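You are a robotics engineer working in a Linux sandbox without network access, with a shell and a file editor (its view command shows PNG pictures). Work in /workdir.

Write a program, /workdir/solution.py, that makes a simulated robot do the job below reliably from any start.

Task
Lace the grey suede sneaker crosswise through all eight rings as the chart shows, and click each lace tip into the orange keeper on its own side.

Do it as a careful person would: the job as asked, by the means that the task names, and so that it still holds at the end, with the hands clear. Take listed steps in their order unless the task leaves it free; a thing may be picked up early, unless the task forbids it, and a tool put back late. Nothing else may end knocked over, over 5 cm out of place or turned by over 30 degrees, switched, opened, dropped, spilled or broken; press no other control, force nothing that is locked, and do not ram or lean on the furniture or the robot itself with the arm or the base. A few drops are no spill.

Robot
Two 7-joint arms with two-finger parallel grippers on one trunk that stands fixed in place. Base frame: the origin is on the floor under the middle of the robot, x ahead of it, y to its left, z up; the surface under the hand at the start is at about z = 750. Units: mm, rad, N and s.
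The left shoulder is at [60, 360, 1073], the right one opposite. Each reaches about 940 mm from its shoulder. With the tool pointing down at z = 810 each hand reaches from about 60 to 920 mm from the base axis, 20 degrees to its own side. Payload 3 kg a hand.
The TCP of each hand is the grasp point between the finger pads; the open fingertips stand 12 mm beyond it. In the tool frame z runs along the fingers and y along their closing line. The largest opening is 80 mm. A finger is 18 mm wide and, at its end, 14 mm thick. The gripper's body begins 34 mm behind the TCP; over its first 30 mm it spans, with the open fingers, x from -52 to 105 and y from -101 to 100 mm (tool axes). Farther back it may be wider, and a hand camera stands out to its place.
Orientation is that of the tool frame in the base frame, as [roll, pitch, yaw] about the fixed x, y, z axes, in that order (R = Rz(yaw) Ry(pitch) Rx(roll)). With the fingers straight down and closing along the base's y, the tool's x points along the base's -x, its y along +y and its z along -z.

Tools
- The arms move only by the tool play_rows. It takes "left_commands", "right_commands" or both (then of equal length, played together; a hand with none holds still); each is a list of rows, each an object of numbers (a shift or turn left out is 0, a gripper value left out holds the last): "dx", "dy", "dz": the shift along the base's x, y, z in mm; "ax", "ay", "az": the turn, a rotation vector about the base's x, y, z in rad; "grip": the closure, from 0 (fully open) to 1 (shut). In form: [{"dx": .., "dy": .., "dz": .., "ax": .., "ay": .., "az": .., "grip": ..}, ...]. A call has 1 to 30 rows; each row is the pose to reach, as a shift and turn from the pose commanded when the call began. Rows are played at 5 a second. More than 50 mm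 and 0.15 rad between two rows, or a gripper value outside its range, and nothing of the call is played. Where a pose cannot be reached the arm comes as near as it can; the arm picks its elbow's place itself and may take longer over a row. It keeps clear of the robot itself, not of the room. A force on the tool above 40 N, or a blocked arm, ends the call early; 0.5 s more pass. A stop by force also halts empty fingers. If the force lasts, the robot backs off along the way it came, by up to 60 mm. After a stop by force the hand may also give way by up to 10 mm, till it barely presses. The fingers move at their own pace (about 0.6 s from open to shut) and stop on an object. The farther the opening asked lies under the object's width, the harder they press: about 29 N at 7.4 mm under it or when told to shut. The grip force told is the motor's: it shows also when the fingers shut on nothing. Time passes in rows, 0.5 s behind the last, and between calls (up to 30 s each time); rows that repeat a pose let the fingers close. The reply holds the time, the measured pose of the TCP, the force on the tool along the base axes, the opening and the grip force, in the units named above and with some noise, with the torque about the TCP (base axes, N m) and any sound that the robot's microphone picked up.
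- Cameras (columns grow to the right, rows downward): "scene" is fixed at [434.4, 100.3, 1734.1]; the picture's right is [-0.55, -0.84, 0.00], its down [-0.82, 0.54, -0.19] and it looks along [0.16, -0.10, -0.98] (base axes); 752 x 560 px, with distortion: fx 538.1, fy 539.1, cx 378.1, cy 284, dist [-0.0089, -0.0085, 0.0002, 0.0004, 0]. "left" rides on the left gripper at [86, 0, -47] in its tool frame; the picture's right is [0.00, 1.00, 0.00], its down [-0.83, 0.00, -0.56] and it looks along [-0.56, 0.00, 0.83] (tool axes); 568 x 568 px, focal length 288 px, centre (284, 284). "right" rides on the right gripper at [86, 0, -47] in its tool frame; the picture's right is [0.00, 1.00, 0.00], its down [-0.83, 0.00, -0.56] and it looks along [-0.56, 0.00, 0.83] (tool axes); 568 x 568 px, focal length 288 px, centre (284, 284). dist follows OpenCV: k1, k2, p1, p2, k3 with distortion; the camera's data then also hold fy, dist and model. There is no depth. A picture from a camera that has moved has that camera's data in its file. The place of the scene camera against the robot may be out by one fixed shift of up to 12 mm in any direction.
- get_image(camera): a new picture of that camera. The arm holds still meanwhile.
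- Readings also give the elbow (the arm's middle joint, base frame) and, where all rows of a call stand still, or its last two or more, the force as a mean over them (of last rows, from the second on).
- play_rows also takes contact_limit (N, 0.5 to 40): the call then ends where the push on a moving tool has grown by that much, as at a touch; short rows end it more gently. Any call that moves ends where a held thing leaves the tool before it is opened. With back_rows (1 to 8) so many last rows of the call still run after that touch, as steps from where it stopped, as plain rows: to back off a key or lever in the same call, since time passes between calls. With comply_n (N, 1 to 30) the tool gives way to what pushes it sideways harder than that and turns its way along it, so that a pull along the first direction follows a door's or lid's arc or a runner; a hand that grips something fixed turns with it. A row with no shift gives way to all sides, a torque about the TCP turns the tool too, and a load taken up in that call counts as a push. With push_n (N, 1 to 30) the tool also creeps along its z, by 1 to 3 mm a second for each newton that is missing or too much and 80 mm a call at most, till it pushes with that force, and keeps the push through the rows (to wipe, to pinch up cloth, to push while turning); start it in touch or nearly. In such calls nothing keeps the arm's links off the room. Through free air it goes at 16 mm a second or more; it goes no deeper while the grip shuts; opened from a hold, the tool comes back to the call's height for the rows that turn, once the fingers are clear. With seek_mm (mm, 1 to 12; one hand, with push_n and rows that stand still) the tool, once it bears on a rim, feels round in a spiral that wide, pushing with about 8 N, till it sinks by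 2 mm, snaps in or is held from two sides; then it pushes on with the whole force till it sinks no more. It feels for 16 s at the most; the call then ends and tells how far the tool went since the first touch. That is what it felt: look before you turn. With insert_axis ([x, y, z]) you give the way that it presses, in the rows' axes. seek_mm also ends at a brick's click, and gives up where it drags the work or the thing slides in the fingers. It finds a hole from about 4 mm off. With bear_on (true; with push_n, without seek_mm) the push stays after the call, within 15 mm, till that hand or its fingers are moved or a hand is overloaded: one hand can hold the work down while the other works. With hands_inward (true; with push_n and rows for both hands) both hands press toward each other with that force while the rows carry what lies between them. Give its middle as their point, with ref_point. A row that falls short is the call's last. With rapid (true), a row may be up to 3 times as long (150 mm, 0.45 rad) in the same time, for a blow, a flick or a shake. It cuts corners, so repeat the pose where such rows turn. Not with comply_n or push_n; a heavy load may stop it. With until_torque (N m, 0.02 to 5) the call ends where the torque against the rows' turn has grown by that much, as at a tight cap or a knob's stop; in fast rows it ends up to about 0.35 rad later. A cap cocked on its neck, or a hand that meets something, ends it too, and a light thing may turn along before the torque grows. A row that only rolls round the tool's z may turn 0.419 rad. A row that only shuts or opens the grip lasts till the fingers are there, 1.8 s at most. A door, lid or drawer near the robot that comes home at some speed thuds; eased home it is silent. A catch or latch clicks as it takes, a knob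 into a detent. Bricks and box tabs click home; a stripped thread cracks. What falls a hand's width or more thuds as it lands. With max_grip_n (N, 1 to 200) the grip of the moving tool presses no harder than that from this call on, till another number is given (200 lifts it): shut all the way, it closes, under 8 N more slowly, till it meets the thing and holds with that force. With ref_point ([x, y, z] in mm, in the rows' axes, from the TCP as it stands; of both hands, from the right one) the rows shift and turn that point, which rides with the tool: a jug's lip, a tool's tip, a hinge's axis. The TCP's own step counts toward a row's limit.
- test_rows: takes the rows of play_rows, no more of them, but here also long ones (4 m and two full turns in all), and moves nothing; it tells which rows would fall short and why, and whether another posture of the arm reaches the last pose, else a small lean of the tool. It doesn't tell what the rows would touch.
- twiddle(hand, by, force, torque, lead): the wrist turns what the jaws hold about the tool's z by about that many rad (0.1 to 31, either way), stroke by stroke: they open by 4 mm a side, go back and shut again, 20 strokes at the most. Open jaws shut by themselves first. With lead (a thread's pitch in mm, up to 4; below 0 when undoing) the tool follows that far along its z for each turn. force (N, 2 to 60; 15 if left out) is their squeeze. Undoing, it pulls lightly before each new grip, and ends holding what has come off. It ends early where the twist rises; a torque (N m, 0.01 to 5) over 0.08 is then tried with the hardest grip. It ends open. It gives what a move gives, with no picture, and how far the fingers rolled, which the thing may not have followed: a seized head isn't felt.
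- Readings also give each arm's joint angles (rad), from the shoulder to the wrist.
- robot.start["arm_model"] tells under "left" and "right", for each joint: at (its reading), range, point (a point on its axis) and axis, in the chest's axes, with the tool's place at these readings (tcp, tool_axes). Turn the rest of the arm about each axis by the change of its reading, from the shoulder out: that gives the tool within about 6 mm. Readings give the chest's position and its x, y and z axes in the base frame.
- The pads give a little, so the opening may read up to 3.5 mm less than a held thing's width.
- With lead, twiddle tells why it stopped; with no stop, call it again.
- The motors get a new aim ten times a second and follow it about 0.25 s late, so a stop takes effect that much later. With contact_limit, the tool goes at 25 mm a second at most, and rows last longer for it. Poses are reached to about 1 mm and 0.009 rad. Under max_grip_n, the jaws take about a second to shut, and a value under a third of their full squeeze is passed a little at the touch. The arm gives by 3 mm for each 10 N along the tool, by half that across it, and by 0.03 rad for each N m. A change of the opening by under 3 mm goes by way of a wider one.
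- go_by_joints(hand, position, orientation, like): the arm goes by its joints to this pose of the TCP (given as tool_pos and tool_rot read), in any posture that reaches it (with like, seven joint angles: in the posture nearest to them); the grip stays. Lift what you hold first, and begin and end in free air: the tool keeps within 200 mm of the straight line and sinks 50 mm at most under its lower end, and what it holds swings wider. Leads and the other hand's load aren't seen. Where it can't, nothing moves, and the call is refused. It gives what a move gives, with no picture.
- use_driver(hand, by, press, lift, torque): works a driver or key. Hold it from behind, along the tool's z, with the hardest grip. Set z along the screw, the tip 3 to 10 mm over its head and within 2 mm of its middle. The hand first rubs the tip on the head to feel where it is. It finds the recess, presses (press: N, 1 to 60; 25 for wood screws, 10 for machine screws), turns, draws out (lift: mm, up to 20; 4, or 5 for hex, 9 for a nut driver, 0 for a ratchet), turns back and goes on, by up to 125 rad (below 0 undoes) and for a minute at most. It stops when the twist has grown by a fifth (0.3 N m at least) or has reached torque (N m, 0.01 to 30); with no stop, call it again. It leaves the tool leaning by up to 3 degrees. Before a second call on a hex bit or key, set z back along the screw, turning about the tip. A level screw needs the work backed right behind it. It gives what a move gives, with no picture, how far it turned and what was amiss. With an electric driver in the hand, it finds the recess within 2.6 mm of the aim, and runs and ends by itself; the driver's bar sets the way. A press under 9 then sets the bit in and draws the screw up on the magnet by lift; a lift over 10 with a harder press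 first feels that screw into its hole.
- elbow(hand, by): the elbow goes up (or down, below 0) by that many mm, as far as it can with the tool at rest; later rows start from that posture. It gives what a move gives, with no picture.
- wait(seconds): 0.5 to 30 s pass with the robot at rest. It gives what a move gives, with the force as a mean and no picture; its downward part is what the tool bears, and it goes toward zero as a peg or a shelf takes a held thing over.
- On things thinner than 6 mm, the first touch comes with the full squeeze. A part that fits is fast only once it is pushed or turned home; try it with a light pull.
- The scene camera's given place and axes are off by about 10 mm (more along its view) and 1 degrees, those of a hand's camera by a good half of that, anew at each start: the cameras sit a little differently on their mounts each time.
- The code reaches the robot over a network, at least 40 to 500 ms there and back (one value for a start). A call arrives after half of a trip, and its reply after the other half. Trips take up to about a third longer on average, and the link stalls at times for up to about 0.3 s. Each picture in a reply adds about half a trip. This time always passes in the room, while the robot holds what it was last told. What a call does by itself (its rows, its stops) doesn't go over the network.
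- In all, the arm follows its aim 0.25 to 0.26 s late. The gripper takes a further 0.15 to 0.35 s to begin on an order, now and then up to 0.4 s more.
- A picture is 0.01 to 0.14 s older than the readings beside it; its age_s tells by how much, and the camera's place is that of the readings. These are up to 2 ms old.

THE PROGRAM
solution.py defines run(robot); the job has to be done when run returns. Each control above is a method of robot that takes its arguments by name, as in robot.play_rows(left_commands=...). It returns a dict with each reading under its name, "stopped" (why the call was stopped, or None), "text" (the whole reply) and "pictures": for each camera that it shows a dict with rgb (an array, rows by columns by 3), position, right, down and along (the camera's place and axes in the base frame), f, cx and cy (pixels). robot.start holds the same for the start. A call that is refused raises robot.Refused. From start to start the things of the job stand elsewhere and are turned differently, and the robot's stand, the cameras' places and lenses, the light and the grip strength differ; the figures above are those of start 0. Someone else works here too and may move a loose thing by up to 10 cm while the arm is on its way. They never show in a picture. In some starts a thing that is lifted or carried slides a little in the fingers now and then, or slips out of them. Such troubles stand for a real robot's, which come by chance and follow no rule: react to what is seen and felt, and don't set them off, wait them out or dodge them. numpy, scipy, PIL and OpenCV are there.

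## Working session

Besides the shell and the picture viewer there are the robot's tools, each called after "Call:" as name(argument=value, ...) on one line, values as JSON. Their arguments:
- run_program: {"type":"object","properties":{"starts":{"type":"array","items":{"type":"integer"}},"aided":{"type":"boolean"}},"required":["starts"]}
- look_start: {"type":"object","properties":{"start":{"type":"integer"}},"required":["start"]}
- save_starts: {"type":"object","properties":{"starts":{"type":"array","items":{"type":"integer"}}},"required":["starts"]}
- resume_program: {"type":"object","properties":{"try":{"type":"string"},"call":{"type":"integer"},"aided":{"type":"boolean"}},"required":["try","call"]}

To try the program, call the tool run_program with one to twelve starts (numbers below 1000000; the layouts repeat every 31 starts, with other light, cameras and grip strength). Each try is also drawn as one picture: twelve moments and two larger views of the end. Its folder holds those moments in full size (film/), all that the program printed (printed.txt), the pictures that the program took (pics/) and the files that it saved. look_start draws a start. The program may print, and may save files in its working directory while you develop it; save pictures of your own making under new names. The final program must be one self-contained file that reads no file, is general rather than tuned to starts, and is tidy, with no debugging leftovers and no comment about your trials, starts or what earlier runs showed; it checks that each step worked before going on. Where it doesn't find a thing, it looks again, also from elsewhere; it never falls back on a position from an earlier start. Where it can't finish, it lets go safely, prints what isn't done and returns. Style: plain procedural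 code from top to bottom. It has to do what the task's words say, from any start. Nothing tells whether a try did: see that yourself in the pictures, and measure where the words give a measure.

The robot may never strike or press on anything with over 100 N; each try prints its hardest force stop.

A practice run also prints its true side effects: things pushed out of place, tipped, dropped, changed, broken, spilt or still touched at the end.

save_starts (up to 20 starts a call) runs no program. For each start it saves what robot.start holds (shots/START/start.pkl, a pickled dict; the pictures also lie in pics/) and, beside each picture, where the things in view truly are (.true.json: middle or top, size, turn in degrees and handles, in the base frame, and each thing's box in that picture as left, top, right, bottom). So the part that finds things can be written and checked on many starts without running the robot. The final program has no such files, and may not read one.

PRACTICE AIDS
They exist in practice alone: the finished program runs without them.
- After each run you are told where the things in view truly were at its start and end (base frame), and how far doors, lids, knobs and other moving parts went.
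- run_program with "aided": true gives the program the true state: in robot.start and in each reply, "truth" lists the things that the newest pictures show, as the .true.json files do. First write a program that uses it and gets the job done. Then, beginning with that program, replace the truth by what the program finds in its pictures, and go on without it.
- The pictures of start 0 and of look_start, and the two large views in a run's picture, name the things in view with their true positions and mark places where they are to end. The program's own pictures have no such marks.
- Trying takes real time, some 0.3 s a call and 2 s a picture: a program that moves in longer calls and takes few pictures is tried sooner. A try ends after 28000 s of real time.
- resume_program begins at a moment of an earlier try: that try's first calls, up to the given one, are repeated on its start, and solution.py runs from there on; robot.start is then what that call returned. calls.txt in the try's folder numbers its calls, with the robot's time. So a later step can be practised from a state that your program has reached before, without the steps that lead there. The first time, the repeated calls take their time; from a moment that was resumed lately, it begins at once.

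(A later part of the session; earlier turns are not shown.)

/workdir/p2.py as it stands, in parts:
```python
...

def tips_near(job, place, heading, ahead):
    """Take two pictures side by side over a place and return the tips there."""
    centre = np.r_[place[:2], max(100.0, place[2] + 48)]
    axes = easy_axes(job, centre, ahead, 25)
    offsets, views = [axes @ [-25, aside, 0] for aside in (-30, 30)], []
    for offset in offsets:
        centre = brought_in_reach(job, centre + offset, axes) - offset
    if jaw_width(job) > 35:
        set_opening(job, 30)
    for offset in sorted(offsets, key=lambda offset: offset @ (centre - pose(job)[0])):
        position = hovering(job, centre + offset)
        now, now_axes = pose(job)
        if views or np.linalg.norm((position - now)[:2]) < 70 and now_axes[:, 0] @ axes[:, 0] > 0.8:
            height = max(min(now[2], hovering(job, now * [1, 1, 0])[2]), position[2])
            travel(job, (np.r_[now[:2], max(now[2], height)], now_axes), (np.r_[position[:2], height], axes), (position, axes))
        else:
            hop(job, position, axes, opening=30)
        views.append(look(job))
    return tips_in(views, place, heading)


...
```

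Call:
run_program(starts=[33,35,36,37,39,41,42,46,49,50,51,54], aided=true)

```text
start 33: the program ran to its end; ended at 1205 s after 590 calls; force stops 0; side effects: none; picture: runs/031_start33/film.png
truly, at the start (base frame, mm): white shoelace middle [621.0, -41.0, 757.0]; brass lace tip middle [537.0, 26.0, 753.0], turned -122.0 degrees; white shoelace middle [490.0, -249.0, 757.0]; brass lace tip middle [393.0, -203.0, 753.0], turned -122.0 degrees; grey suede sneaker middle [547.0, -140.0, 812.0], turned -122.0 degrees; lacing chart middle [738.0, -333.0, 892.0], turned -141.0 degrees
truly, at the end (base frame, mm): white shoelace middle [565.0, -128.0, 828.0]; brass lace tip middle [589.0, -150.0, 883.0], turned -147.0 degrees; white shoelace middle [531.0, -152.0, 831.0]; brass lace tip middle [575.0, -172.0, 883.0], turned -61.0 degrees
truly, parts that move: brown card box lid flap turns from 90 (shut) to 0 (open) degrees: 0 at the start, 0 to 0 on the way, 0 at the end; brown card box right lid wing turns from 90 (shut) to 0 (open) degrees: 0 at the start, 0 to 0 on the way, 0 at the end; brown card box lid turns from 90 (shut) to 0 (open) degrees: 0 at the start, 0 to 0 on the way, 0 at the end; brown card box left lid wing turns from 90 (shut) to 0 (open) degrees: 0 at the start, 0 to 0 on the way, 0 at the end; brown card box back wall turns from 90 (shut) to 0 (open) degrees: -0 at the start, -0 to -0 on the way, -0 at the end; brown card box left back ear turns from 90 (shut) to 0 (open) degrees: 0 at the start, 0 to 0 on the way, 0 at the end
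[(4, True), (4, True)]
calls 590 cpu 10

start 35: the program ran to its end; ended at 1137 s after 574 calls; force stops 0; side effects: none; picture: runs/031_start35/film.png
truly, at the start (base frame, mm): white shoelace middle [719.0, -60.0, 757.0]; brass lace tip middle [686.0, 42.0, 753.0], turned -156.0 degrees; white shoelace middle [494.0, -160.0, 757.0]; brass lace tip middle [440.0, -68.0, 753.0], turned -156.0 degrees; grey suede sneaker middle [603.0, -101.0, 812.0], turned -156.0 degrees; brown card box lid flap middle [884.0, 254.0, 751.0], turned to 0.0 degrees (shut 90.0, open 0.0)
truly, at the end (base frame, mm): white shoelace middle [622.0, -92.0, 828.0]; brass lace tip middle [632.0, -135.0, 883.0], turned -109.0 degrees; white shoelace middle [593.0, -121.0, 833.0]; brass lace tip middle [608.0, -146.0, 883.0], turned -132.0 degrees
truly, parts that move: brown card box lid flap turns from 90 (shut) to 0 (open) degrees: 0 at the start, 0 to 0 on the way, 0 at the end; brown card box lid turns from 90 (shut) to 0 (open) degrees: 0 at the start, 0 to 0 on the way, 0 at the end; brown card box left lid wing turns from 90 (shut) to 0 (open) degrees: 0 at the start, 0 to 0 on the way, 0 at the end; brown card box right lid wing turns from 90 (shut) to 0 (open) degrees: 0 at the start, 0 to 0 on the way, 0 at the end; brown card box back wall turns from 90 (shut) to 0 (open) degrees: -0 at the start, -0 to -0 on the way, -0 at the end; brown card box left back ear turns from 90 (shut) to 0 (open) degrees: 0 at the start, 0 to 0 on the way, 0 at the end; brown card box right back ear turns from 90 (shut) to 0 (open) degrees: 0 at the start, 0 to 0 on the way, 0 at the end
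[(4, True), (4, True)]
calls 574 cpu 9

start 36: the program ran to its end; ended at 1934 s after 955 calls; force stops 0; side effects: none; picture: runs/031_start36/film.png
truly, at the start (base frame, mm): white shoelace middle [766.0, 9.0, 757.0]; brass lace tip middle [699.0, 93.0, 753.0], turned -135.0 degrees; white shoelace middle [591.0, -164.0, 757.0]; brass lace tip middle [508.0, -97.0, 753.0], turned -135.0 degrees; grey suede sneaker middle [672.0, -71.0, 812.0], turned -135.0 degrees; lacing chart middle [910.0, -336.0, 892.0], turned -123.0 degrees
truly, at the end (base frame, mm): white shoelace middle [735.0, -5.0, 811.0]; brass lace tip middle [924.0, 162.0, 753.0], turned 143.0 degrees; white shoelace middle [659.0, -82.0, 834.0]; brass lace tip middle [696.0, -114.0, 883.0], turned -124.0 degrees
truly, parts that move: brown card box lid flap turns from 90 (shut) to 0 (open) degrees: 0 at the start, 0 to 0 on the way, 0 at the end; brown card box right lid wing turns from 90 (shut) to 0 (open) degrees: 0 at the start, 0 to 0 on the way, 0 at the end; brown card box lid turns from 90 (shut) to 0 (open) degrees: 0 at the start, 0 to 0 on the way, 0 at the end; brown card box left lid wing turns from 90 (shut) to 0 (open) degrees: 0 at the start, 0 to 0 on the way, 0 at the end; brown card box back wall turns from 90 (shut) to 0 (open) degrees: -0 at the start, -0 to -0 on the way, -0 at the end; brown card box right back ear turns from 90 (shut) to 0 (open) degrees: 0 at the start, 0 to 0 on the way, 0 at the end; brown card box left back ear turns from 90 (shut) to 0 (open) degrees: 0 at the start, 0 to 0 on the way, 0 at the end; brown card box right side turns from 90 (shut) to 0 (open) degrees: 0 at the start, 0 to 0 on the way, 0 at the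 end
[(4, False), (4, True)]
calls 955 cpu 38

start 37: the program ran to its end; ended at 1443 s after 691 calls; force stops 0; side effects: none; picture: runs/031_start37/film.png
truly, at the start (base frame, mm): white shoelace middle [707.0, 143.0, 757.0]; brass lace tip middle [618.0, 203.0, 753.0], turned -118.0 degrees; white shoelace middle [593.0, -74.0, 757.0]; brass lace tip middle [493.0, -36.0, 753.0], turned -118.0 degrees; grey suede sneaker middle [642.0, 39.0, 812.0], turned -118.0 degrees
truly, at the end (base frame, mm): white shoelace middle [649.0, 56.0, 831.0]; brass lace tip middle [687.0, 29.0, 883.0], turned -147.0 degrees; white shoelace middle [634.0, 19.0, 830.0]; brass lace tip middle [675.0, 6.0, 883.0], turned -116.0 degrees
truly, parts that move: brown card box lid flap turns from 90 (shut) to 0 (open) degrees: 0 at the start, 0 to 0 on the way, 0 at the end; brown card box right lid wing turns from 90 (shut) to 0 (open) degrees: 0 at the start, 0 to 0 on the way, 0 at the end; brown card box lid turns from 90 (shut) to 0 (open) degrees: 0 at the start, 0 to 0 on the way, 0 at the end; brown card box left lid wing turns from 90 (shut) to 0 (open) degrees: 0 at the start, 0 to 0 on the way, 0 at the end; brown card box right back ear turns from 90 (shut) to 0 (open) degrees: 0 at the start, 0 to 0 on the way, 0 at the end; brown card box back wall turns from 90 (shut) to 0 (open) degrees: -0 at the start, -0 to -0 on the way, -0 at the end; brown card box left back ear turns from 90 (shut) to 0 (open) degrees: 0 at the start, 0 to 0 on the way, 0 at the end; brown card box right side turns from 90 (shut) to 0 (open) degrees: 0 at the start, 0 to 0 on the way, 0 at the end
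[(4, True), (4, True)]
calls 691 cpu 13

start 39: the program ran to its end; ended at 1323 s after 686 calls; force stops 0; side effects: none; picture: runs/031_start39/film.png
truly, at the start (base frame, mm): white shoelace middle [727.0, -104.0, 757.0]; brass lace tip middle [656.0, -24.0, 753.0], turned -132.0 degrees; white shoelace middle [563.0, -287.0, 757.0]; brass lace tip middle [476.0, -225.0, 753.0], turned -132.0 degrees; brown card box lid flap middle [919.0, 148.0, 751.0], turned to 0.0 degrees (shut 90.0, open 0.0); brown card box right lid wing middle [910.0, 281.0, 751.0], turned to 0.0 degrees (shut 90.0, open 0.0); grey suede sneaker middle [638.0, -189.0, 812.0], turned -132.0 degrees; brown card box lid middle [983.0, 212.0, 751.0], turned to 0.0 degrees (shut 90.0, open 0.0)
truly, at the end (base frame, mm): white shoelace middle [655.0, -175.0, 829.0]; brass lace tip middle [680.0, -209.0, 883.0], turned -51.0 degrees; white shoelace middle [633.0, -213.0, 828.0]; brass lace tip middle [663.0, -229.0, 883.0], turned 174.0 degrees
truly, parts that move: brown card box lid flap turns from 90 (shut) to 0 (open) degrees: 0 at the start, 0 to 0 on the way, 0 at the end; brown card box right lid wing turns from 90 (shut) to 0 (open) degrees: 0 at the start, 0 to 0 on the way, 0 at the end; brown card box lid turns from 90 (shut) to 0 (open) degrees: 0 at the start, 0 to 0 on the way, 0 at the end; brown card box left lid wing turns from 90 (shut) to 0 (open) degrees: 0 at the start, 0 to 0 on the way, 0 at the end; brown card box right back ear turns from 90 (shut) to 0 (open) degrees: 0 at the start, 0 to 0 on the way, 0 at the end; brown card box back wall turns from 90 (shut) to 0 (open) degrees: -0 at the start, -0 to -0 on the way, -0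 at the end; brown card box left back ear turns from 90 (shut) to 0 (open) degrees: 0 at the start, 0 to 0 on the way, 0 at the end; brown card box right side turns from 90 (shut) to 0 (open) degrees: 0 at the start, 0 to 0 on the way, 0 at the end
[(4, True), (4, True)]
calls 686 cpu 12

start 41: the program ran to its end; ended at 1210 s after 609 calls; force stops 0; side effects: none; picture: runs/031_start41/film.png
truly, at the start (base frame, mm): white shoelace middle [739.0, 42.0, 757.0]; brass lace tip middle [660.0, 115.0, 753.0], turned -127.0 degrees; white shoelace middle [592.0, -156.0, 757.0]; brass lace tip middle [500.0, -102.0, 753.0], turned -127.0 degrees; grey suede sneaker middle [658.0, -51.0, 812.0], turned -127.0 degrees; lacing chart middle [848.0, -261.0, 892.0], turned -136.0 degrees
truly, at the end (base frame, mm): white shoelace middle [673.0, -38.0, 829.0]; brass lace tip middle [703.0, -68.0, 883.0], turned -66.0 degrees; white shoelace middle [658.0, -76.0, 828.0]; brass lace tip middle [688.0, -90.0, 883.0], turned 179.0 degrees
truly, parts that move: brown card box lid flap turns from 90 (shut) to 0 (open) degrees: 0 at the start, 0 to 0 on the way, 0 at the end; brown card box lid turns from 90 (shut) to 0 (open) degrees: 0 at the start, 0 to 0 on the way, 0 at the end; brown card box left lid wing turns from 90 (shut) to 0 (open) degrees: 0 at the start, 0 to 0 on the way, 0 at the end; brown card box back wall turns from 90 (shut) to 0 (open) degrees: -0 at the start, -0 to -0 on the way, -0 at the end; brown card box left back ear turns from 90 (shut) to 0 (open) degrees: 0 at the start, 0 to 0 on the way, 0 at the end
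[(4, True), (4, True)]
calls 609 cpu 11

start 42: the program ran to its end; ended at 1183 s after 621 calls; force stops 0; side effects: none; picture: runs/031_start42/film.png
truly, at the start (base frame, mm): white shoelace middle [707.0, -3.0, 757.0]; brass lace tip middle [620.0, 59.0, 753.0], turned -119.0 degrees; white shoelace middle [588.0, -218.0, 757.0]; brass lace tip middle [489.0, -178.0, 753.0], turned -119.0 degrees; grey suede sneaker middle [639.0, -106.0, 812.0], turned -119.0 degrees
truly, at the end (base frame, mm): white shoelace middle [666.0, -102.0, 832.0]; brass lace tip middle [686.0, -118.0, 883.0], turned -125.0 degrees; white shoelace middle [629.0, -123.0, 831.0]; brass lace tip middle [674.0, -141.0, 883.0], turned -89.0 degrees
truly, parts that move: brown card box lid flap turns from 90 (shut) to 0 (open) degrees: 0 at the start, 0 to 0 on the way, 0 at the end; brown card box right lid wing turns from 90 (shut) to 0 (open) degrees: 0 at the start, 0 to 0 on the way, 0 at the end; brown card box lid turns from 90 (shut) to 0 (open) degrees: 0 at the start, 0 to 0 on the way, 0 at the end; brown card box left lid wing turns from 90 (shut) to 0 (open) degrees: 0 at the start, 0 to 0 on the way, 0 at the end; brown card box right back ear turns from 90 (shut) to 0 (open) degrees: 0 at the start, 0 to 0 on the way, 0 at the end; brown card box back wall turns from 90 (shut) to 0 (open) degrees: -0 at the start, -0 to -0 on the way, -0 at the end
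[(4, True), (4, True)]
calls 621 cpu 10

start 46: the program ran to its end; ended at 1442 s after 607 calls; force stops 0; side effects: none; picture: runs/031_start46/film.png
truly, at the start (base frame, mm): white shoelace middle [696.0, 78.0, 757.0]; brass lace tip middle [613.0, 146.0, 753.0], turned -123.0 degrees; white shoelace middle [562.0, -128.0, 757.0]; brass lace tip middle [466.0, -80.0, 753.0], turned -123.0 degrees; lacing chart middle [796.0, -295.0, 892.0], turned -134.0 degrees; grey suede sneaker middle [621.0, -20.0, 812.0], turned -123.0 degrees
truly, at the end (base frame, mm): white shoelace middle [629.0, -2.0, 829.0]; brass lace tip middle [665.0, -33.0, 883.0], turned -122.0 degrees; white shoelace middle [609.0, -34.0, 832.0]; brass lace tip middle [650.0, -55.0, 883.0], turned -95.0 degrees
truly, parts that move: brown card box lid flap turns from 90 (shut) to 0 (open) degrees: 0 at the start, 0 to 0 on the way, 0 at the end; brown card box lid turns from 90 (shut) to 0 (open) degrees: 0 at the start, 0 to 0 on the way, 0 at the end; brown card box left lid wing turns from 90 (shut) to 0 (open) degrees: 0 at the start, 0 to 0 on the way, 0 at the end; brown card box left back ear turns from 90 (shut) to 0 (open) degrees: 0 at the start, 0 to 0 on the way, 0 at the end
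[(4, True), (4, True)]
calls 607 cpu 11

start 49: the program ran to its end; ended at 1407 s after 720 calls; force stops 0; side effects: none; picture: runs/031_start49/film.png
truly, at the start (base frame, mm): white shoelace middle [773.0, 146.0, 757.0]; brass lace tip middle [684.0, 205.0, 753.0], turned -117.0 degrees; white shoelace middle [663.0, -73.0, 757.0]; brass lace tip middle [562.0, -36.0, 753.0], turned -117.0 degrees; grey suede sneaker middle [710.0, 41.0, 812.0], turned -117.0 degrees; lacing chart middle [969.0, -139.0, 892.0], turned -143.0 degrees
truly, at the end (base frame, mm): white shoelace middle [714.0, 60.0, 841.0]; brass lace tip middle [752.0, 39.0, 883.0], turned 125.0 degrees; white shoelace middle [695.0, 31.0, 831.0]; brass lace tip middle [741.0, 16.0, 883.0], turned -89.0 degrees
truly, parts that move: brown card box lid flap turns from 90 (shut) to 0 (open) degrees: 0 at the start, 0 to 0 on the way, 0 at the end; brown card box right lid wing turns from 90 (shut) to 0 (open) degrees: 0 at the start, 0 to 0 on the way, 0 at the end; brown card box lid turns from 90 (shut) to 0 (open) degrees: 0 at the start, 0 to 0 on the way, 0 at the end; brown card box left lid wing turns from 90 (shut) to 0 (open) degrees: 0 at the start, 0 to 0 on the way, 0 at the end; brown card box right back ear turns from 90 (shut) to 0 (open) degrees: 0 at the start, 0 to 0 on the way, 0 at the end; brown card box back wall turns from 90 (shut) to 0 (open) degrees: -0 at the start, -0 to -0 on the way, -0 at the end; brown card box left back ear turns from 90 (shut) to 0 (open) degrees: 0 at the start, 0 to 0 on the way, 0 at the end
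[(4, True), (4, True)]
calls 720 cpu 16

start 50: the program ran to its end; ended at 1724 s after 933 calls; force stops 0; side effects: none; picture: runs/031_start50/film.png
truly, at the start (base frame, mm): white shoelace middle [776.0, 91.0, 757.0]; brass lace tip middle [746.0, 194.0, 753.0], turned -157.0 degrees; white shoelace middle [549.0, -3.0, 757.0]; brass lace tip middle [497.0, 90.0, 753.0], turned -157.0 degrees; grey suede sneaker middle [659.0, 53.0, 812.0], turned -157.0 degrees; lacing chart middle [891.0, -161.0, 892.0], turned -142.0 degrees
truly, at the end (base frame, mm): white shoelace middle [668.0, 112.0, 814.0]; brass lace tip middle [670.0, 174.0, 753.0], turned -110.0 degrees; white shoelace middle [588.0, 90.0, 803.0]
truly, parts that move: brown card box lid flap turns from 90 (shut) to 0 (open) degrees: 0 at the start, 0 to 0 on the way, 0 at the end; brown card box right lid wing turns from 90 (shut) to 0 (open) degrees: 0 at the start, 0 to 0 on the way, 0 at the end; brown card box lid turns from 90 (shut) to 0 (open) degrees: 0 at the start, 0 to 0 on the way, 0 at the end; brown card box left lid wing turns from 90 (shut) to 0 (open) degrees: 0 at the start, 0 to 0 on the way, 0 at the end; brown card box back wall turns from 90 (shut) to 0 (open) degrees: -0 at the start, -0 to -0 on the way, -0 at the end; brown card box right back ear turns from 90 (shut) to 0 (open) degrees: 0 at the start, 0 to 0 on the way, 0 at the end; brown card box left back ear turns from 90 (shut) to 0 (open) degrees: 0 at the start, 0 to 0 on the way, 0 at the end; brown card box left side turns from 90 (shut) to 0 (open) degrees: 0 at the start, 0 to 0 on the way, 0 at the end
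[(4, False), (4, False)]
calls 933 cpu 32

start 51: the program ran to its end; ended at 1252 s after 624 calls; force stops 0; side effects: none; picture: runs/031_start51/film.png
truly, at the start (base frame, mm): white shoelace middle [765.0, 45.0, 757.0]; brass lace tip middle [682.0, 112.0, 753.0], turned -122.0 degrees; white shoelace middle [635.0, -163.0, 757.0]; brass lace tip middle [539.0, -117.0, 753.0], turned -122.0 degrees; grey suede sneaker middle [692.0, -54.0, 812.0], turned -122.0 degrees
truly, at the end (base frame, mm): white shoelace middle [699.0, -38.0, 835.0]; brass lace tip middle [738.0, -68.0, 883.0], turned -123.0 degrees; white shoelace middle [683.0, -75.0, 830.0]; brass lace tip middle [725.0, -90.0, 883.0], turned -151.0 degrees
truly, parts that move: brown card box lid flap turns from 90 (shut) to 0 (open) degrees: 0 at the start, 0 to 0 on the way, 0 at the end; brown card box right lid wing turns from 90 (shut) to 0 (open) degrees: 0 at the start, 0 to 0 on the way, 0 at the end; brown card box lid turns from 90 (shut) to 0 (open) degrees: 0 at the start, 0 to 0 on the way, 0 at the end; brown card box left lid wing turns from 90 (shut) to 0 (open) degrees: 0 at the start, 0 to 0 on the way, 0 at the end; brown card box right back ear turns from 90 (shut) to 0 (open) degrees: 0 at the start, 0 to 0 on the way, 0 at the end; brown card box back wall turns from 90 (shut) to 0 (open) degrees: -0 at the start, -0 to -0 on the way, -0 at the end; brown card box left back ear turns from 90 (shut) to 0 (open) degrees: 0 at the start, 0 to 0 on the way, 0 at the end; brown card box right side turns from 90 (shut) to 0 (open) degrees: 0 at the start, 0 to 0 on the way, 0 at the end
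[(4, True), (4, True)]
calls 624 cpu 11

start 54: the program ran to its end; ended at 1325 s after 571 calls; force stops 0; side effects: none; picture: runs/031_start54/film.png
truly, at the start (base frame, mm): white shoelace middle [742.0, 74.0, 757.0]; brass lace tip middle [663.0, 146.0, 753.0], turned -125.0 degrees; white shoelace middle [600.0, -126.0, 757.0]; brass lace tip middle [506.0, -74.0, 753.0], turned -125.0 degrees; grey suede sneaker middle [664.0, -20.0, 812.0], turned -125.0 degrees
truly, at the end (base frame, mm): white shoelace middle [686.0, -13.0, 827.0]; brass lace tip middle [709.0, -37.0, 883.0], turned -95.0 degrees; white shoelace middle [662.0, -45.0, 828.0]; brass lace tip middle [694.0, -58.0, 883.0], turned 117.0 degrees
truly, parts that move: brown card box lid flap turns from 90 (shut) to 0 (open) degrees: 0 at the start, 0 to 0 on the way, 0 at the end; brown card box right lid wing turns from 90 (shut) to 0 (open) degrees: 0 at the start, 0 to 0 on the way, 0 at the end; brown card box lid turns from 90 (shut) to 0 (open) degrees: 0 at the start, 0 to 0 on the way, 0 at the end; brown card box left lid wing turns from 90 (shut) to 0 (open) degrees: 0 at the start, 0 to 0 on the way, 0 at the end; brown card box right back ear turns from 90 (shut) to 0 (open) degrees: 0 at the start, 0 to 0 on the way, 0 at the end; brown card box back wall turns from 90 (shut) to 0 (open) degrees: -0 at the start, -0 to -0 on the way, -0 at the end; brown card box left back ear turns from 90 (shut) to 0 (open) degrees: 0 at the start, 0 to 0 on the way, 0 at the end; brown card box right side turns from 90 (shut) to 0 (open) degrees: 0 at the start, 0 to 0 on the way, 0 at the end
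[(4, True), (4, True)]
calls 571 cpu 10
```

```bash
cd /workdir && sed -n 296,452p p2.py
```

```text
def pinch(job, end, holds, position, axes, opening, short=2.8):
    """Come down on this end's tip or lace and close the fingers firmly on it."""
    on_table = position[2] < 20
    end.misses += 1
    above = position - (15 if on_table else 25) * axes[:, 2]
    now, now_axes = pose(job)
    near = np.linalg.norm((now - position)[:2]) < 75 and now_axes[:, 0] @ axes[:, 0] > 0.7
    hop(job, above, axes, opening=opening, height=max(above[2] + 15, now[2]) if near else None)
    settle(job, above, axes, tolerance=1.2)
    if on_table and opening > 14:
        # The fingers reach farther as they close, so most of the closing is done off the table.
        lower_fingers(job, position + 2.2 * UP, axes, short - 1)
        set_opening(job, 11)
    lower_fingers(job, position, axes, short)
    play(job, [{"grip": 1.0}], max_grip_n=7)
    for force in (200, 25, 200, 25) if holds is holds_tip else (18,):
        play(job, [{"grip": 1.0}] * 2, max_grip_n=force)
        if not holds(job):
            raise Trouble("the fingers did not close on what they came for")
        if job.reading[job.hand + "_gripper_force"] > 16:
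            break
    end.misses = 0


def grip_tip(job, end, position, axes, opening, short=2.8):
    pinch(job, end, holds_tip, position, axes, opening, short)
    job.held = in_hand(end.tip, *pose(job))


def holding(job, nose, axes):
    """The pose that puts the held tip's nose at a point."""
    return nose - axes @ job.held.nose, axes


def release(job, end, opening):
    position, axes = pose(job)
    end.tip = make_tip(position + axes @ job.held.nose, axes @ job.held.axis)
    job.held = None
    set_opening(job, opening)


def laying_pose(job, held, spot):
    """The pose that lays a tip, so held, at a spot; the hand leans where that helps it to reach."""
    axes = hand_axes(spot.axis * np.sign(held.axis[0] + 0.05))
    choices = []
    for lean in (0, 6, -6, 12, -12, 18, -18):
        leaning = axes @ about([0, 1, 0], lean)
        lowest = np.r_[grid((-PAD_HALF, PAD_HALF), (0,), (FINGER_END,)), [held.nose, held.rear] - TIP_RADIUS * leaning[2]] @ leaning[2]
        position = np.r_[(spot.nose - leaning @ held.nose)[:2], 1.2 - lowest.min()]
        cost = max(wrist_distance(job, position, leaning), WRIST_REACH - 15) + 10 * max(abs(leaning[2] @ held.axis), 0.25)
        choices.append((cost, position, leaning))
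    return min(choices, key=lambda choice: choice[0])[1:]


def free_spot(job, end, ring, distance, held, upright=False):
    """Look over the table beside a ring and choose where a tip can be laid and taken again.

    Slack lace pushes a tip on, so there has to be more table and more reach ahead of it.
    """
    side = np.sign(ring[1])
    place = np.array([-75.0, side * (70 + 0.6 * distance), 200 + 0.25 * distance])
    axes = easy_axes(job, place, side * LEFT, 45)
    hop(job, brought_in_reach(job, place, axes), axes)
    view = look(job)
    along, across = np.arange(-420, 201, 2), side * np.arange(0, 461, 2)
    bare = sample(view, table_mask(view), grid(along, across, (2,))).reshape(len(along), len(across)) > 0.5
    bare, table = (2 * ndimage.distance_transform_edt(np.pad(mask, 1))[1:-1, 1:-1] for mask in (bare, ndimage.binary_closing(bare, iterations=4)))

    def lack(room, point, needed):
        return max(needed - room[int((point[0] + 420) / 2), int(abs(point[1]) / 2)], 0) ** 2 / 10

    choices = []
    for away, bearing, bend in grid(range(90, int(max(distance, 200)) + 1, 10), range(-66, 31, 6), range(-45, 46, 15)):
        rear = ring * [1, 1, 0] + away * about(UP, -side * bearing) @ (side * LEFT) + TIP_RADIUS * UP
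        heading = about(UP, -side * (bearing + bend)) @ (side * LEFT)
        tip = make_tip(rear + TIP_LENGTH * heading, heading)
        pushed_on = make_tip(tip.nose + np.clip(distance - 100, 10, 45) * heading, heading)
        cost = lack(bare, tip.rear, 34) + lack(bare, tip.nose, 24) + lack(table, pushed_on.nose, 32)
        cost += max(wrist_distance(job, *rear_grasp_pose(pushed_on, upright)) - WRIST_REACH + 5, 0) / 6
        cost += max(90 - np.linalg.norm(tip.middle - job.ends[-end.home].tip.middle), 0) ** 2 / 800
        choices.append((cost + (abs(away - distance) / 30) ** 1.5 + abs(bearing) / 25 + (bend / 20) ** 2, tip))
    for _, tip in sorted(choices, key=lambda choice: choice[0]):
        poses = [laying_pose(job, held, tip), rear_grasp_pose(tip, upright)]
        if all(in_reach(job, p + 8 * level(p - shoulder(job)), a) and body_is_clear(p, a, margin=12) for p, a in poses):
            return tip
    raise Trouble("there is no free place on the table")


def lay_down(job, end, spot, run_in=0.0):
    """Carry the held tip to a spot on the table, trailing the lace behind it; nearer if the lace holds it back."""
    ring = row_point(end.rings, end.side)
    position, axes = laying_pose(job, job.held, spot)
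    if job.held.axis[0] < 0:
        run_in = 0.0  # the camera is on the shoe's side of the fingers
    for nearer in (0, 0, 15, 15, 25):
        position = position + nearer * level(ring - position)
        low = position + 12 * UP - (np.clip(abs(position[1]) - 125, 0, run_in) + 6) * spot.axis
        over = brought_in_reach(job, np.r_[(low - 15 * spot.axis)[:2], np.clip(pose(job)[0][2] - 10, low[2], job.travel_height)], axes)
        if not travel(job, (over, axes), (low, axes), (position + 8 * UP - 3 * spot.axis, axes), step=6, contact_limit=3.5, may_stop=True):
            travel(job, (position, axes), step=3, contact_limit=4, may_stop=True)
            break
        now, now_axes = pose(job)
        travel(job, (now + 8 * level(ring - now) + 10 * UP, now_axes), step=4)
    release(job, end, 14)
    position, axes = pose(job)
    travel(job, (position + 30 * UP, axes), step=15)


def shift_tip(job, end):
    """Take a tip from wherever it lies to a free spot on its side of the shoe; returns whether there was a way to take it."""
    grasp = plan_any_grasp(job, end.tip, end.misses)
    if grasp is None:
        return False
    position, axes, opening = grasp
    spot = free_spot(job, end, row_point(end.rings, end.side), resting_distance(end), in_hand(end.tip, position, axes), is_laced(end))
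    grip_tip(job, end, position, axes, opening, short=3 if lies_on_table(end.tip) else 6)
    travel(job, (brought_in_reach(job, np.r_[position[:2], job.travel_height + 10], axes), axes), step=5, contact_limit=5)
    lay_down(job, end, spot, run_in=70)
    return True


def lace_on_table(job, side):
    """Map one side of the table at 1 mm: its points, where it is bare, and where lace lies on it."""
    place = np.array([-80.0, side * 160, 235.0])
    axes = easy_axes(job, place, side * LEFT, 45)
    points = grid(range(-380, 161), side * np.arange(361), (2,)).reshape(-1, 361, 3)
    bare = np.zeros(points.shape[:2], bool)
    for shift in ([0, 0, 0], [-45, 40, 0], [-45, -40, 0]):
        hop(job, brought_in_reach(job, place, axes) + axes @ shift, axes, opening=80)
        view = look(job)
        bare |= sample(view, table_mask(view), points) > 0.5
    wide = ndimage.distance_transform_edt(ndimage.distance_transform_edt(~bare) < 12) < 17
    return points, bare, ~bare & ~wide


def area_map(mask, window):
    """For each place, the area of the mask within a window round it."""
    return cv2.filter2D(mask.astype(np.float32), -1, window.astype(np.float32))


def plan_lace_pinch(job, end, side):
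    """A grasp on this end's lace where it lies on the table, or None: best on one strand, far along toward its tip."""
    points, bare, lace = lace_on_table(job, side)
    from_ring, from_tip, from_other = (np.linalg.norm(points - point, axis=2) for point in (
        row_point(end.rings, end.side), end.tip.rear, job.ends[-end.home].tip.middle))
    pieces, _ = ndimage.label(ndimage.binary_dilation(lace, iterations=5))
    others = ndimage.binary_dilation(lace & np.isin(pieces, pieces[from_other < 20]), iterations=30)
    merit = from_ring - 0.6 * from_tip - 300 * others + np.minimum(from_other, 80)
    window = grid(range(-52, 53), side * np.arange(-52, 53), (0,)).reshape(105, 105, 3)
    choices = []
    for yaw, opening in itertools.product(range(0, 180, 15), (16, 26, 44, 66)):
        along, across, _ = (window @ about(UP, yaw)).transpose(2, 0, 1)
        under_fingers = (abs(along) < 12) & (abs(abs(across) - opening / 2 - 6) < 10)
        front, back = (area_map(lace, (abs(along - edge) < 2) & (abs(across) < opening / 2 - 4)) for edge in (7, -7))
        fits = (np.minimum(front, back) > 8) & (area_map(~bare, under_fingers) < 6) & ~(others & (side != end.side))
        choices += [(merit[i, j] - opening - front[i, j] - back[i, j], points[i, j], yaw, opening)
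```

```bash
cd /workdir && python3 ev.py 031_start{33,35,36,37,39,41,42,46,49,50,51,54}
```

```text
== 031_start33
26:A0(-158,135) A0r 78:A1(-208,-124) A1r 128:A2(-78,162) A2r 183:A3(-29,-157) A3r 240:A4(-27,162) 264:B0(-156,-135) B0r 313:B1(-103,163) B1r 371:B2(-94,-165) B2r 409:lower_!(-52,43,103) 425:B3(-92,156) B3r 488:B4(-37,-160) 515:B4(-187,-169) SHIFT 538:B4(-99,-191) 556:snap 566:A4(-122,343) 584:press_!(-2,24,148) 584:snap
== 031_start35
26:A0(-158,135) A0r 78:A1(-103,-211) A1r 130:A2(-79,165) A2r 181:A3(-26,-156) A3r 239:A4(-54,159) 265:B0(-158,-135) B0r 314:B1(-160,154) B1r 371:B2(-84,-159) B2r 425:B3(-52,169) 449:push_n!(-34,-3,122) B3r 482:B4(-24,-160) 506:B4(-131,-264) 522:press_!(-1,-25,153) 526:press_!(-1,-29,153) 529:press_!(-4,-24,153) 535:snap 543:A4(-201,267) 560:press_!(-9,21,154) 563:press_!(-11,24,154) 568:snap
== 031_start36
26:A0(-157,135) A0r 77:A1(-159,-204) 101:push_n!(-83,8,103) 102:push_n!(-84,7,102) 103:push_n!(-82,15,101) A1r 133:A2(-60,204) A2r 186:A3(-20,-155) A3r 230:draw_o!(-23,45,114) 245:A4(-82,205) 270:B0(-158,-135) shoe3.9 B0r 327:B1(-172,152) B1r 382:B2(-78,-159) B2r 446:B3(-52,154) B3r 499:B4(-78,-151) 538:B4(-161,-291) 555:snap 666:NOTIP HAUL **679:a lace tip is not to be seen.** 760:A4(-42,360) HAUL **773:a lace tip lies where the hand cannot take it.** 799:A4(-42,360) HAUL **812:a lace tip lies where the hand cannot take it.** 838:A4(-42,360) HAUL **851:a lace tip lies where the hand cannot take it.** 869:A4(-43,360) HAUL **882:a lace tip lies where the hand cannot take it.** shoe999.0 shoe999.0 904:A4(-42,360) HAUL **917:a lace tip lies where the hand cannot take it.** 935:A4(-43,360) HAUL **948:a lace tip lies where the hand cannot take it.** **955:Not done: the left end is through 4 of its 4 rings**
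== 031_start37
26:A0(-157,135) A0r 79:A1(-101,-213) A1r 136:A2(-78,163) A2r 195:A3(-38,-161) **200:something is in the way of the fingers.** 214:A3(-40,-160) A3r 273:A4(-22,160) 323:B0(-263,-152) B0r 374:B1(-102,165) B1r 429:B2(-80,-161) B2r 485:B3(-88,156) **489:something is in the way of the fingers.** 503:B3(-94,162) B3r 557:B4(-25,-159) 582:B4(-79,-279) 598:press_!(-4,-24,153) 602:press_!(-7,-26,153) 610:snap 620:A4(-125,341) SHIFT 644:A4(-84,278) **653:the fingers did not close on what they came for.** 667:A4(-88,291) 685:snap
== 031_start39
27:A0(-157,135) A0r 79:A1(-101,-214) A1r 136:A2(-80,167) A2r 193:A3(-23,-160) A3r 257:A4(-26,160) 282:B0(-157,-135) B0r 341:B1(-106,183) **349:something is in the way of the fingers.** 364:B1(-113,198) B1r 405:lower_!(-75,-39,104) **405:something is in the way of the fingers.** B1r 426:draw_o!(-74,-49,100) 452:B2(-68,-156) B2r 512:B3(-36,171) B3r 551:lower_!(-23,-45,107) 568:B4(-26,-163) 595:B4(-220,-225) 613:snap 627:A4(-125,346) SHIFT 659:A4(-136,296) 680:snap
== 031_start41
26:A0(-157,135) A0r 62:draw_o!(-97,-59,89) 76:A1(-101,-201) A1r 130:A2(-79,160) A2r 183:A3(-24,-154) A3r 236:A4(-23,165) len-10 263:B0(-158,-134) B0r 311:B1(-100,158) B1r 366:B2(-74,-161) B2r 422:B3(-4,171) B3r 477:B4(-24,-157) 506:B4(-199,-171) shoe4.1 526:snap 536:A4(-101,337) SHIFT 561:A4(-134,292) **571:the tip slipped out of the fingers.** 586:A4(-132,293) 603:snap
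== 031_start42
26:A0(-157,135) A0r 78:A1(-122,-209) A1r 136:A2(-78,160) A2r 194:A3(-106,-207) A3r 248:A4(-26,160) 272:B0(-158,-135) shoe2.6 B0r 326:B1(-102,164) B1r 380:B2(-79,-152) B2r 433:B3(-92,155) B3r 471:lower_!(-21,-44,109) 487:B4(-52,-165) 516:B4(-210,-233) shoe3.2 533:snap 543:A4(-108,355) SHIFT 569:A4(-64,227) 587:press_!(-5,25,156) 591:press_!(-6,28,156) 597:press_!(-2,26,156) 601:press_!(-5,23,155) 606:press_!(-2,28,156) 609:press_!(-7,26,156) 615:snap
== 031_start46
26:A0(-157,135) A0r 75:A1(-102,-214) A1r 133:A2(-79,171) A2r 184:A3(-34,-159) A3r 241:A4(-24,159) 265:B0(-158,-135) shoe2.6 B0r 310:B1(-103,158) B1r 363:B2(-80,-150) 387:push_n!(-57,12,113) B2r 424:B3(-36,169) B3r 478:B4(-25,-155) len-14 507:B4(-214,-200) 526:press_!(-6,-24,154) 529:press_!(-7,-27,154) 534:press_!(-8,-22,153) 539:press_!(-4,-24,153) 544:press_!(-9,-24,154) 548:press_!(-5,-26,153) 554:snap 564:A4(-193,306) SHIFT 585:A4(-112,291) 601:snap
== 031_start49
26:A0(-158,135) A0r 73:A1(-104,-210) A1r 125:A2(-83,166) A2r 183:A3(-26,-152) A3r 236:A4(-26,157) 259:B0(-157,-135) B0r 306:B1(-104,162) B1r 359:B2(-80,-168) B2r 412:B3(-79,155) 418:lower_!(-77,122,16) **418:something is in the way of the fingers.** 432:B3(-81,156) HAUL 451:haul_l!(-105,156,288) 463:B3(-85,157) 465:lower_!(-80,125,16) **465:something is in the way of the fingers.** 479:B3(-78,160) HAUL 517:B3(15,205) SHIFT 540:B3(-142,185) **566:the other end's tip was taken.** shoe5.5 582:B3(-204,222) B3r 633:B4(-27,-153) 661:B4(-270,-168) 678:snap 684:A4(-31,248) 700:press_!(-6,25,155) 703:press_!(-7,26,155) 707:press_!(-3,24,154) 714:press_!(-6,22,145) 714:snap
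== 031_start50
26:A0(-157,135) A0r 77:A1(-58,-157) **82:something is in the way of the fingers.** 96:A1(-56,-155) **102:something is in the way of the fingers.** 116:A1(-52,-157) SHIFT 136:A1(-105,-222) A1r 196:A2(-78,152) A2r 251:A3(-52,-152) A3r 307:A4(-23,169) 336:B0(-190,-136) B0r 369:lower_!(-105,39,95) **369:something is in the way of the fingers.** B0r 442:NOTIP HAUL 454:lower_!(-132,133,17) **454:something is in the way of the fingers.** 498:NOTIP HAUL 516:haul_l!(-143,143,226) 518:haul_l!(-203,102,153) 533:B1(-138,172) B1r 593:B2(-80,-156) B2r 631:lower_!(-51,42,103) 650:B3(-54,160) 676:push_n!(-33,-13,118) B3r 708:B4(-25,-163) 769:NOTIP HAUL **785:the fingers did not close on what they came for.** 834:NOTIP HAUL **851:the fingers did not close on what they came for.** 910:NOTIP HAUL **926:the fingers did not close on what they came for.** **933:Not done: the left end is through 4 of its 4 rings** **933:Not done: the right end is through 4 of its 4 ring**
== 031_start51
26:A0(-157,136) A0r 75:A1(-101,-213) A1r 133:A2(-80,168) A2r 187:A3(-35,-166) A3r 244:A4(-37,178) len-10 271:B0(-158,-135) B0r 320:B1(-102,157) B1r 363:draw_o!(-74,-48,100) 377:B2(-78,-160) shoe2.7 B2r 435:B3(-80,164) B3r 491:B4(-52,-158) 515:B4(-209,-219) 532:snap 542:A4(-75,344) SHIFT 550:lower_!(-75,329,16) 564:A4(-102,300) SHIFT 570:lower_!(-103,286,16) 588:A4(-44,254) 604:press_!(-6,24,155) 609:press_!(-8,26,155) 612:press_!(-2,25,155) 618:snap
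== 031_start54
26:A0(-158,135) A0r 76:A1(-100,-211) A1r 133:A2(-77,170) A2r 187:A3(-24,-152) A3r 244:A4(-21,156) 268:B0(-157,-135) B0r 317:B1(-101,159) 339:push_n!(-82,-14,102) B1r 371:B2(-79,-154) B2r 426:B3(-89,144) B3r 478:B4(-24,-175) 506:B4(-190,-196) 523:press_!(-6,-24,154) 528:press_!(-7,-28,155) 533:snap 543:A4(-133,348) 565:snap
```

```bash
cd /workdir && cat mp.py off.py brief.py; python3 brief.py 031_start36 236 262; python3 brief.py 031_start36 556 580;  python3 brief.py 031_start36 750 775
```

```text
import sys
from off import *
# mp.py cols scale crop run:n ...
cols=int(sys.argv[1]); sc=float(sys.argv[2]); crop=sys.argv[3]; ims=[]
for a in sys.argv[4:]:
    r,s,n=a.split(':'); run=f'runs/{r}_start{s}'
    ns=[int(l.split()[0]) for l in open(f'{run}/log.txt') if ' PIC ' in l[:10]]; n=min(ns,key=lambda k:abs(k-int(n)))
    im=cv2.imread(pic_file(run,n))
    if crop!='-': c=list(map(int,crop.split(','))); im=im[c[1]:c[3],c[0]:c[2]]
    im=(255*(im/255.)**0.7).astype(np.uint8)
    im=cv2.resize(im,None,fx=sc,fy=sc,interpolation=cv2.INTER_CUBIC if sc>1 else cv2.INTER_AREA); cv2.putText(im,f'{s}:{n}',(4,18),0,.6,(0,255,255),2); ims.append(im)
h=max(i.shape[0] for i in ims); w=max(i.shape[1] for i in ims)
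out=np.zeros((h*-(-len(ims)//cols),w*cols,3),np.uint8)
for k,i in enumerate(ims): out[k//cols*h:k//cols*h+i.shape[0],k%cols*w:k%cols*w+i.shape[1]]=i
cv2.imwrite('/tmp/m.png',out)
"""offline helpers: load the program and the pictures of a run"""
import json,glob,ast,sys,cv2,numpy as np
exec(open('/workdir/p1.py').read()+open('/workdir/p2.py').read())
np.set_printoptions(precision=1,suppress=True,linewidth=200)
def states(run):
    return {int(l.split(' ',1)[0]):ast.literal_eval(l.split(' ',1)[1].replace('np.True_','True').replace('np.False_','False')) for l in open(f'{run}/states.txt')}
def job_at(run,n):
    st=states(run); st=st[max(k for k in st if k<=n)]
    tp=lambda t: None if t is None else make_tip(np.array(t[0]),np.array(t[1]))
    job=SimpleNamespace(hand=st['hand'],held=tp(st['held']),travel_height=165.,**{k:np.array(st[k]) for k in('shoulder','origin','axes','mount')})
    job.ends={s:SimpleNamespace(**{k:(tp(v) if k=='tip' else v) for k,v in e.items()}) for s,e in st['ends'].items()}
    return job
def pic_file(run,n):
    ns=[int(l.split()[0]) for l in open(f'{run}/log.txt') if ' PIC ' in l[:10]]
    fs=sorted(f for f in glob.glob(f'{run}/pics/*.png') if not f.split('/')[-1].startswith('000'))
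    return fs[ns.index(n)]
def view_at(run,n):
    job=job_at(run,n-1); f=pic_file(run,n); p=json.load(open(f[:-3]+'json')); p['rgb']=cv2.imread(f)[:,:,::-1]
    v=remounted(as_view(job,p),job.mount); v.rgb=p['rgb']; return v
import sys,re
run=sys.argv[1]; lo=int(sys.argv[2]) if len(sys.argv)>2 else 0; hi=int(sys.argv[3]) if len(sys.argv)>3 else 9999; full=len(sys.argv)>4
n=0; truth=''
for l in open(f'runs/{run}/log.txt'):
    l=re.sub(r'\s+',' ',l.strip()).replace('[ ','[').replace(' ]',']')
    m=re.match(r'(\d+) (\S+) (.*)',l)
    if m: n=int(m[1])
    if not lo<=n<=hi or l.startswith(('settled','File','~','^','Traceback','draw ')): continue
    if m and m[2]=='PIC':
        truth=l[l.find('['):].replace('.0','').replace(', ',' ')
        if full: print(n,'PIC',truth)
        continue
    if m:
        f=re.search(r'F \[(.*?)\]',l); F=max(abs(float(x)) for x in f[1].split())
        if not(full and 'settle<' not in l or F>2.2 or 'stopped' in l or 'heard' in l): continue
        l=re.sub(r'<lace_step|<find_tip|<grip_tip|<draw_slack| q7? \S+','',l); l=re.sub(r'stopped in row (\d+) \(\w+ hand\): (.{22}).*',r'STOP\1 \2',l)
        print(l[:150])
    elif not full and l.startswith(('HELD',)): pass
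    else: print(n,re.sub(r' mid \[.*?\]','',l)[:110], truth if l.startswith('TIP') and '-t' in sys.argv else '')
245 TIP 1 rings 4 nose [-82.3 204.7 2.5] axis [-21. 98. -0.] len 36.1 
260 t550 draw_slack p [-79.6 121. 419.7] az 102 F [0.4 -0.1 -2.4] w 4.0 g 20.8 STOP17 the force on the tool 
260 DRAWN 4 len 323 
576 shoe [0. 0. 0.] 0.8 
760 TIP 1 rings 4 nose [-42.1 360.3 2.5] axis [-15. 99. -1.] len 36.1 
773 Trying again: a lace tip lies where the hand cannot take it. 
```

```bash
cd /workdir && grep -n "PIC" runs/031_start36/log.txt | awk -F: '{print $2}' | awk '$1>555 && $1<780' | cut -c1-130 | awk '{printf "%s %s | ", $1, $3} END{print ""}' | sed 's/<lace_step//g; s/tips_near/tn/g; s/find_tip/ft/g'; python3 mp.py 4 0.62 - 031:36:264 031:36:562 031:36:566 031:36:674 031:36:676 031:36:678 031:36:760 031:36:765
```

```text
559 tn<ft<ft | 561 tn<ft<ft | 563 tn<ft<ft | 565 tn<ft<ft | 567 tn<ft<ft | 569 tn<ft<ft | 571 tn<ft<ft | 573 tn<ft<ft | 576 view_keeper<measure_shoe<ft | 578 survey_marks<search_tip<ft | 581 tn<search_tip<ft | 583 tn<search_tip<ft | 586 tn<search_tip<ft | 588 tn<search_tip<ft | 590 tn<search_tip<ft | 592 tn<search_tip<ft | 594 survey_marks<search_tip<ft | 598 tn<search_tip<ft | 600 tn<search_tip<ft | 602 tn<search_tip<ft | 604 tn<search_tip<ft | 607 tn<search_tip<ft | 609 tn<search_tip<ft | 611 survey_marks<search_tip<ft | 614 tn<search_tip<ft | 616 tn<search_tip<ft | 618 tn<search_tip<ft | 620 tn<search_tip<ft | 622 tn<search_tip<ft | 624 tn<search_tip<ft | 626 survey_marks<search_tip<ft | 629 tn<search_tip<ft | 631 tn<search_tip<ft | 633 tn<search_tip<ft | 635 tn<search_tip<ft | 637 tn<search_tip<ft | 639 tn<search_tip<ft | 641 survey_marks<search_tip<ft | 644 tn<search_tip<ft | 646 tn<search_tip<ft | 648 tn<search_tip<ft | 650 tn<search_tip<ft |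 652 tn<search_tip<ft | 654 tn<search_tip<ft | 657 survey_marks<search_tip<ft | 660 tn<search_tip<ft | 662 tn<search_tip<ft | 664 tn<search_tip<ft | 666 tn<search_tip<ft | 668 lace_on_table<plan_lace_pinch<haul_lace | 670 lace_on_table<plan_lace_pinch<haul_lace | 672 lace_on_table<plan_lace_pinch<haul_lace | 675 lace_on_table<plan_lace_pinch<haul_lace | 677 lace_on_table<plan_lace_pinch<haul_lace | 679 lace_on_table<plan_lace_pinch<haul_lace | 684 view_keeper<measure_shoe | 687 tn<ft<ft | 689 tn<ft<ft | 691 tn<ft<ft | 693 tn<ft<ft | 695 tn<ft<ft | 697 tn<ft<ft | 699 tn<ft<ft | 701 tn<ft<ft | 704 view_keeper<measure_shoe<ft | 706 survey_marks<search_tip<ft | 709 tn<search_tip<ft | 711 tn<search_tip<ft | 713 tn<search_tip<ft | 715 tn<search_tip<ft | 718 tn<search_tip<ft | 720 tn<search_tip<ft | 722 survey_marks<search_tip<ft | 726 tn<search_tip<ft | 728 tn<search_tip<ft | 730 tn<search_tip<ft | 732 tn<search_tip<ft | 735 tn<search_tip<ft | 737 tn<search_tip<ft | 739 survey_marks<search_tip<ft | 742 tn<search_tip<ft | 744 tn<search_tip<ft | 746 tn<search_tip<ft | 748 tn<search_tip<ft | 750 tn<search_tip<ft | 752 tn<search_tip<ft | 754 tn<ft<ft | 756 tn<ft<ft | 758 tn<ft<ft | 760 tn<ft<ft | 762 lace_on_table<plan_lace_pinch<haul_lace | 764 lace_on_table<plan_lace_pinch<haul_lace | 766 lace_on_table<plan_lace_pinch<haul_lace | 769 lace_on_table<plan_lace_pinch<haul_lace | 771 lace_on_table<plan_lace_pinch<haul_lace | 773 lace_on_table<plan_lace_pinch<haul_lace | 778 view_keeper<measure_shoe | 
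```

View /tmp/m.png

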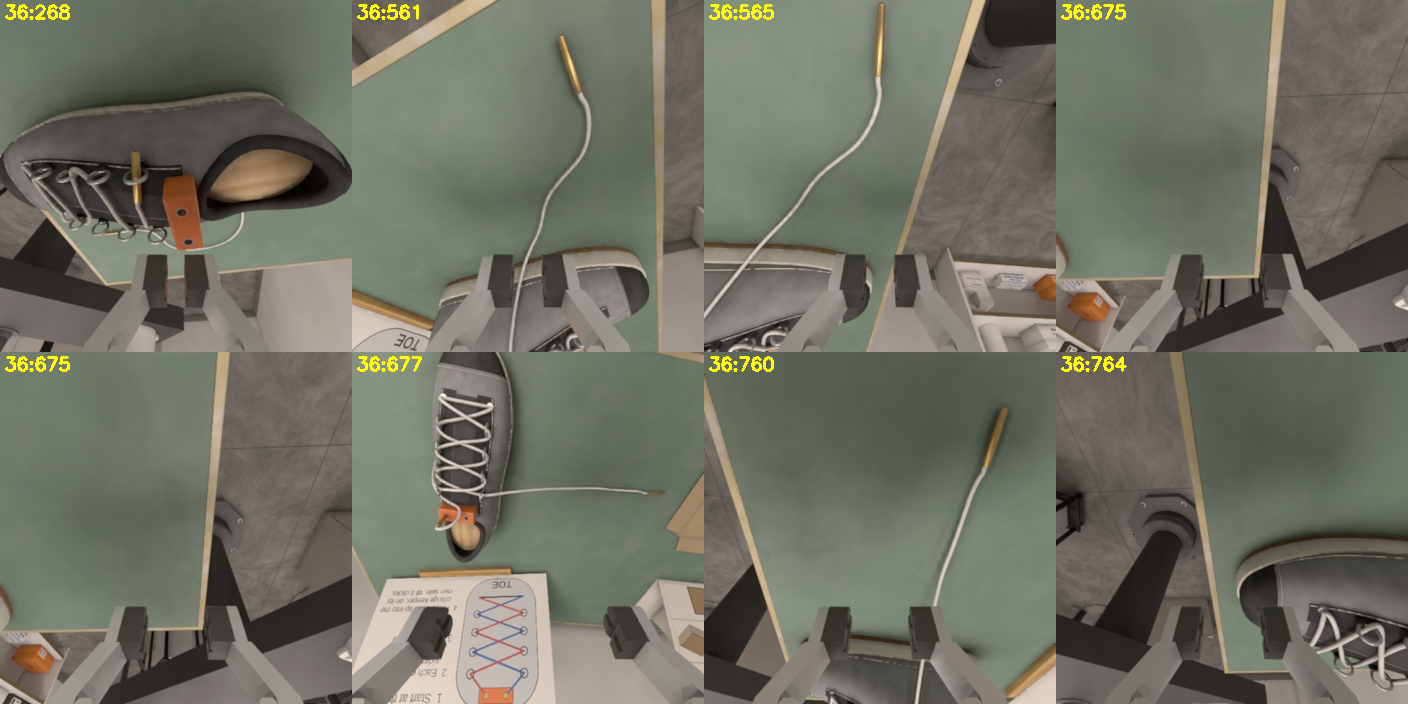

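```bash
cd /workdir && ls runs/031_start36/pics/*.png | wc -l; grep -c " PIC " runs/031_start36/log.txt; ls runs/031_start36/pics/ | head -12;  ls runs/031_start36/pics/*.png | sed 's/.*\///; s/_.*//' | tr '\n' ' '; cat runs/031_start36/pics/010_left.json; echo; head -5 runs/031_start36/calls.txt;  ls runs/031_start33/pics/*.png | wc -l; grep -c " PIC " runs/031_start33/log.txt
```

```text
294
291
000_left.json
000_left.png
000_right.json
000_right.png
000_scene.json
000_scene.png
004_left.json
004_left.png
006_left.json
006_left.png
009_left.json
009_left.png
000 000 000 004 006 009 011 014 016 019 021 025 028 030 032 049 051 062 064 066 069 072 092 094 096 099 1001 1003 1005 1007 1009 1012 1014 1016 1021 119 121 135 137 139 141 144 158 160 162 165 183 186 195 197 199 201 203 218 220 222 224 242 244 253 255 257 259 261 282 284 286 288 290 314 316 328 331 340 342 344 346 348 365 367 369 372 374 376 394 396 405 407 409 411 413 428 430 432 434 452 454 464 466 468 471 473 490 492 494 497 499 501 518 520 527 529 531 533 535 550 552 554 556 558 578 580 582 584 586 588 590 592 594 596 610 618 620 622 624 626 628 630 632 636 638 641 643 646 648 650 652 654 658 660 662 664 667 670 672 675 677 679 681 683 685 687 690 692 694 696 698 700 702 706 708 710 712 714 716 719 722 724 726 728 730 732 734 737 739 741 747 750 752 754 756 758 760 762 764 767 769 772 774 776 778 781 783 785 790 792 794 796 799 801 803 806 808 810 812 814 816 818 820 822 824 826 828 831 834 836 838 843 846 848 850 852 854 856 858 860 862 864 866 868 870 873 875 877 883 886 888 890 892 894 896 898 900 902 904 906 908 910 913 915 917 922 925 927 929 931 933 936 938 940 942 945 947 949 954 956 958 961 963 965 967 969 971 973 975 977 980 982 984 989 993 995 997 999 
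1 3.3 s play_rows
2 6.0 s play_rows
3 6.3 s get_image
4 8.4 s play_rows
5 8.8 s get_image
123
120cat: runs/031_start36/pics/010_left.json: No such file or directory
```

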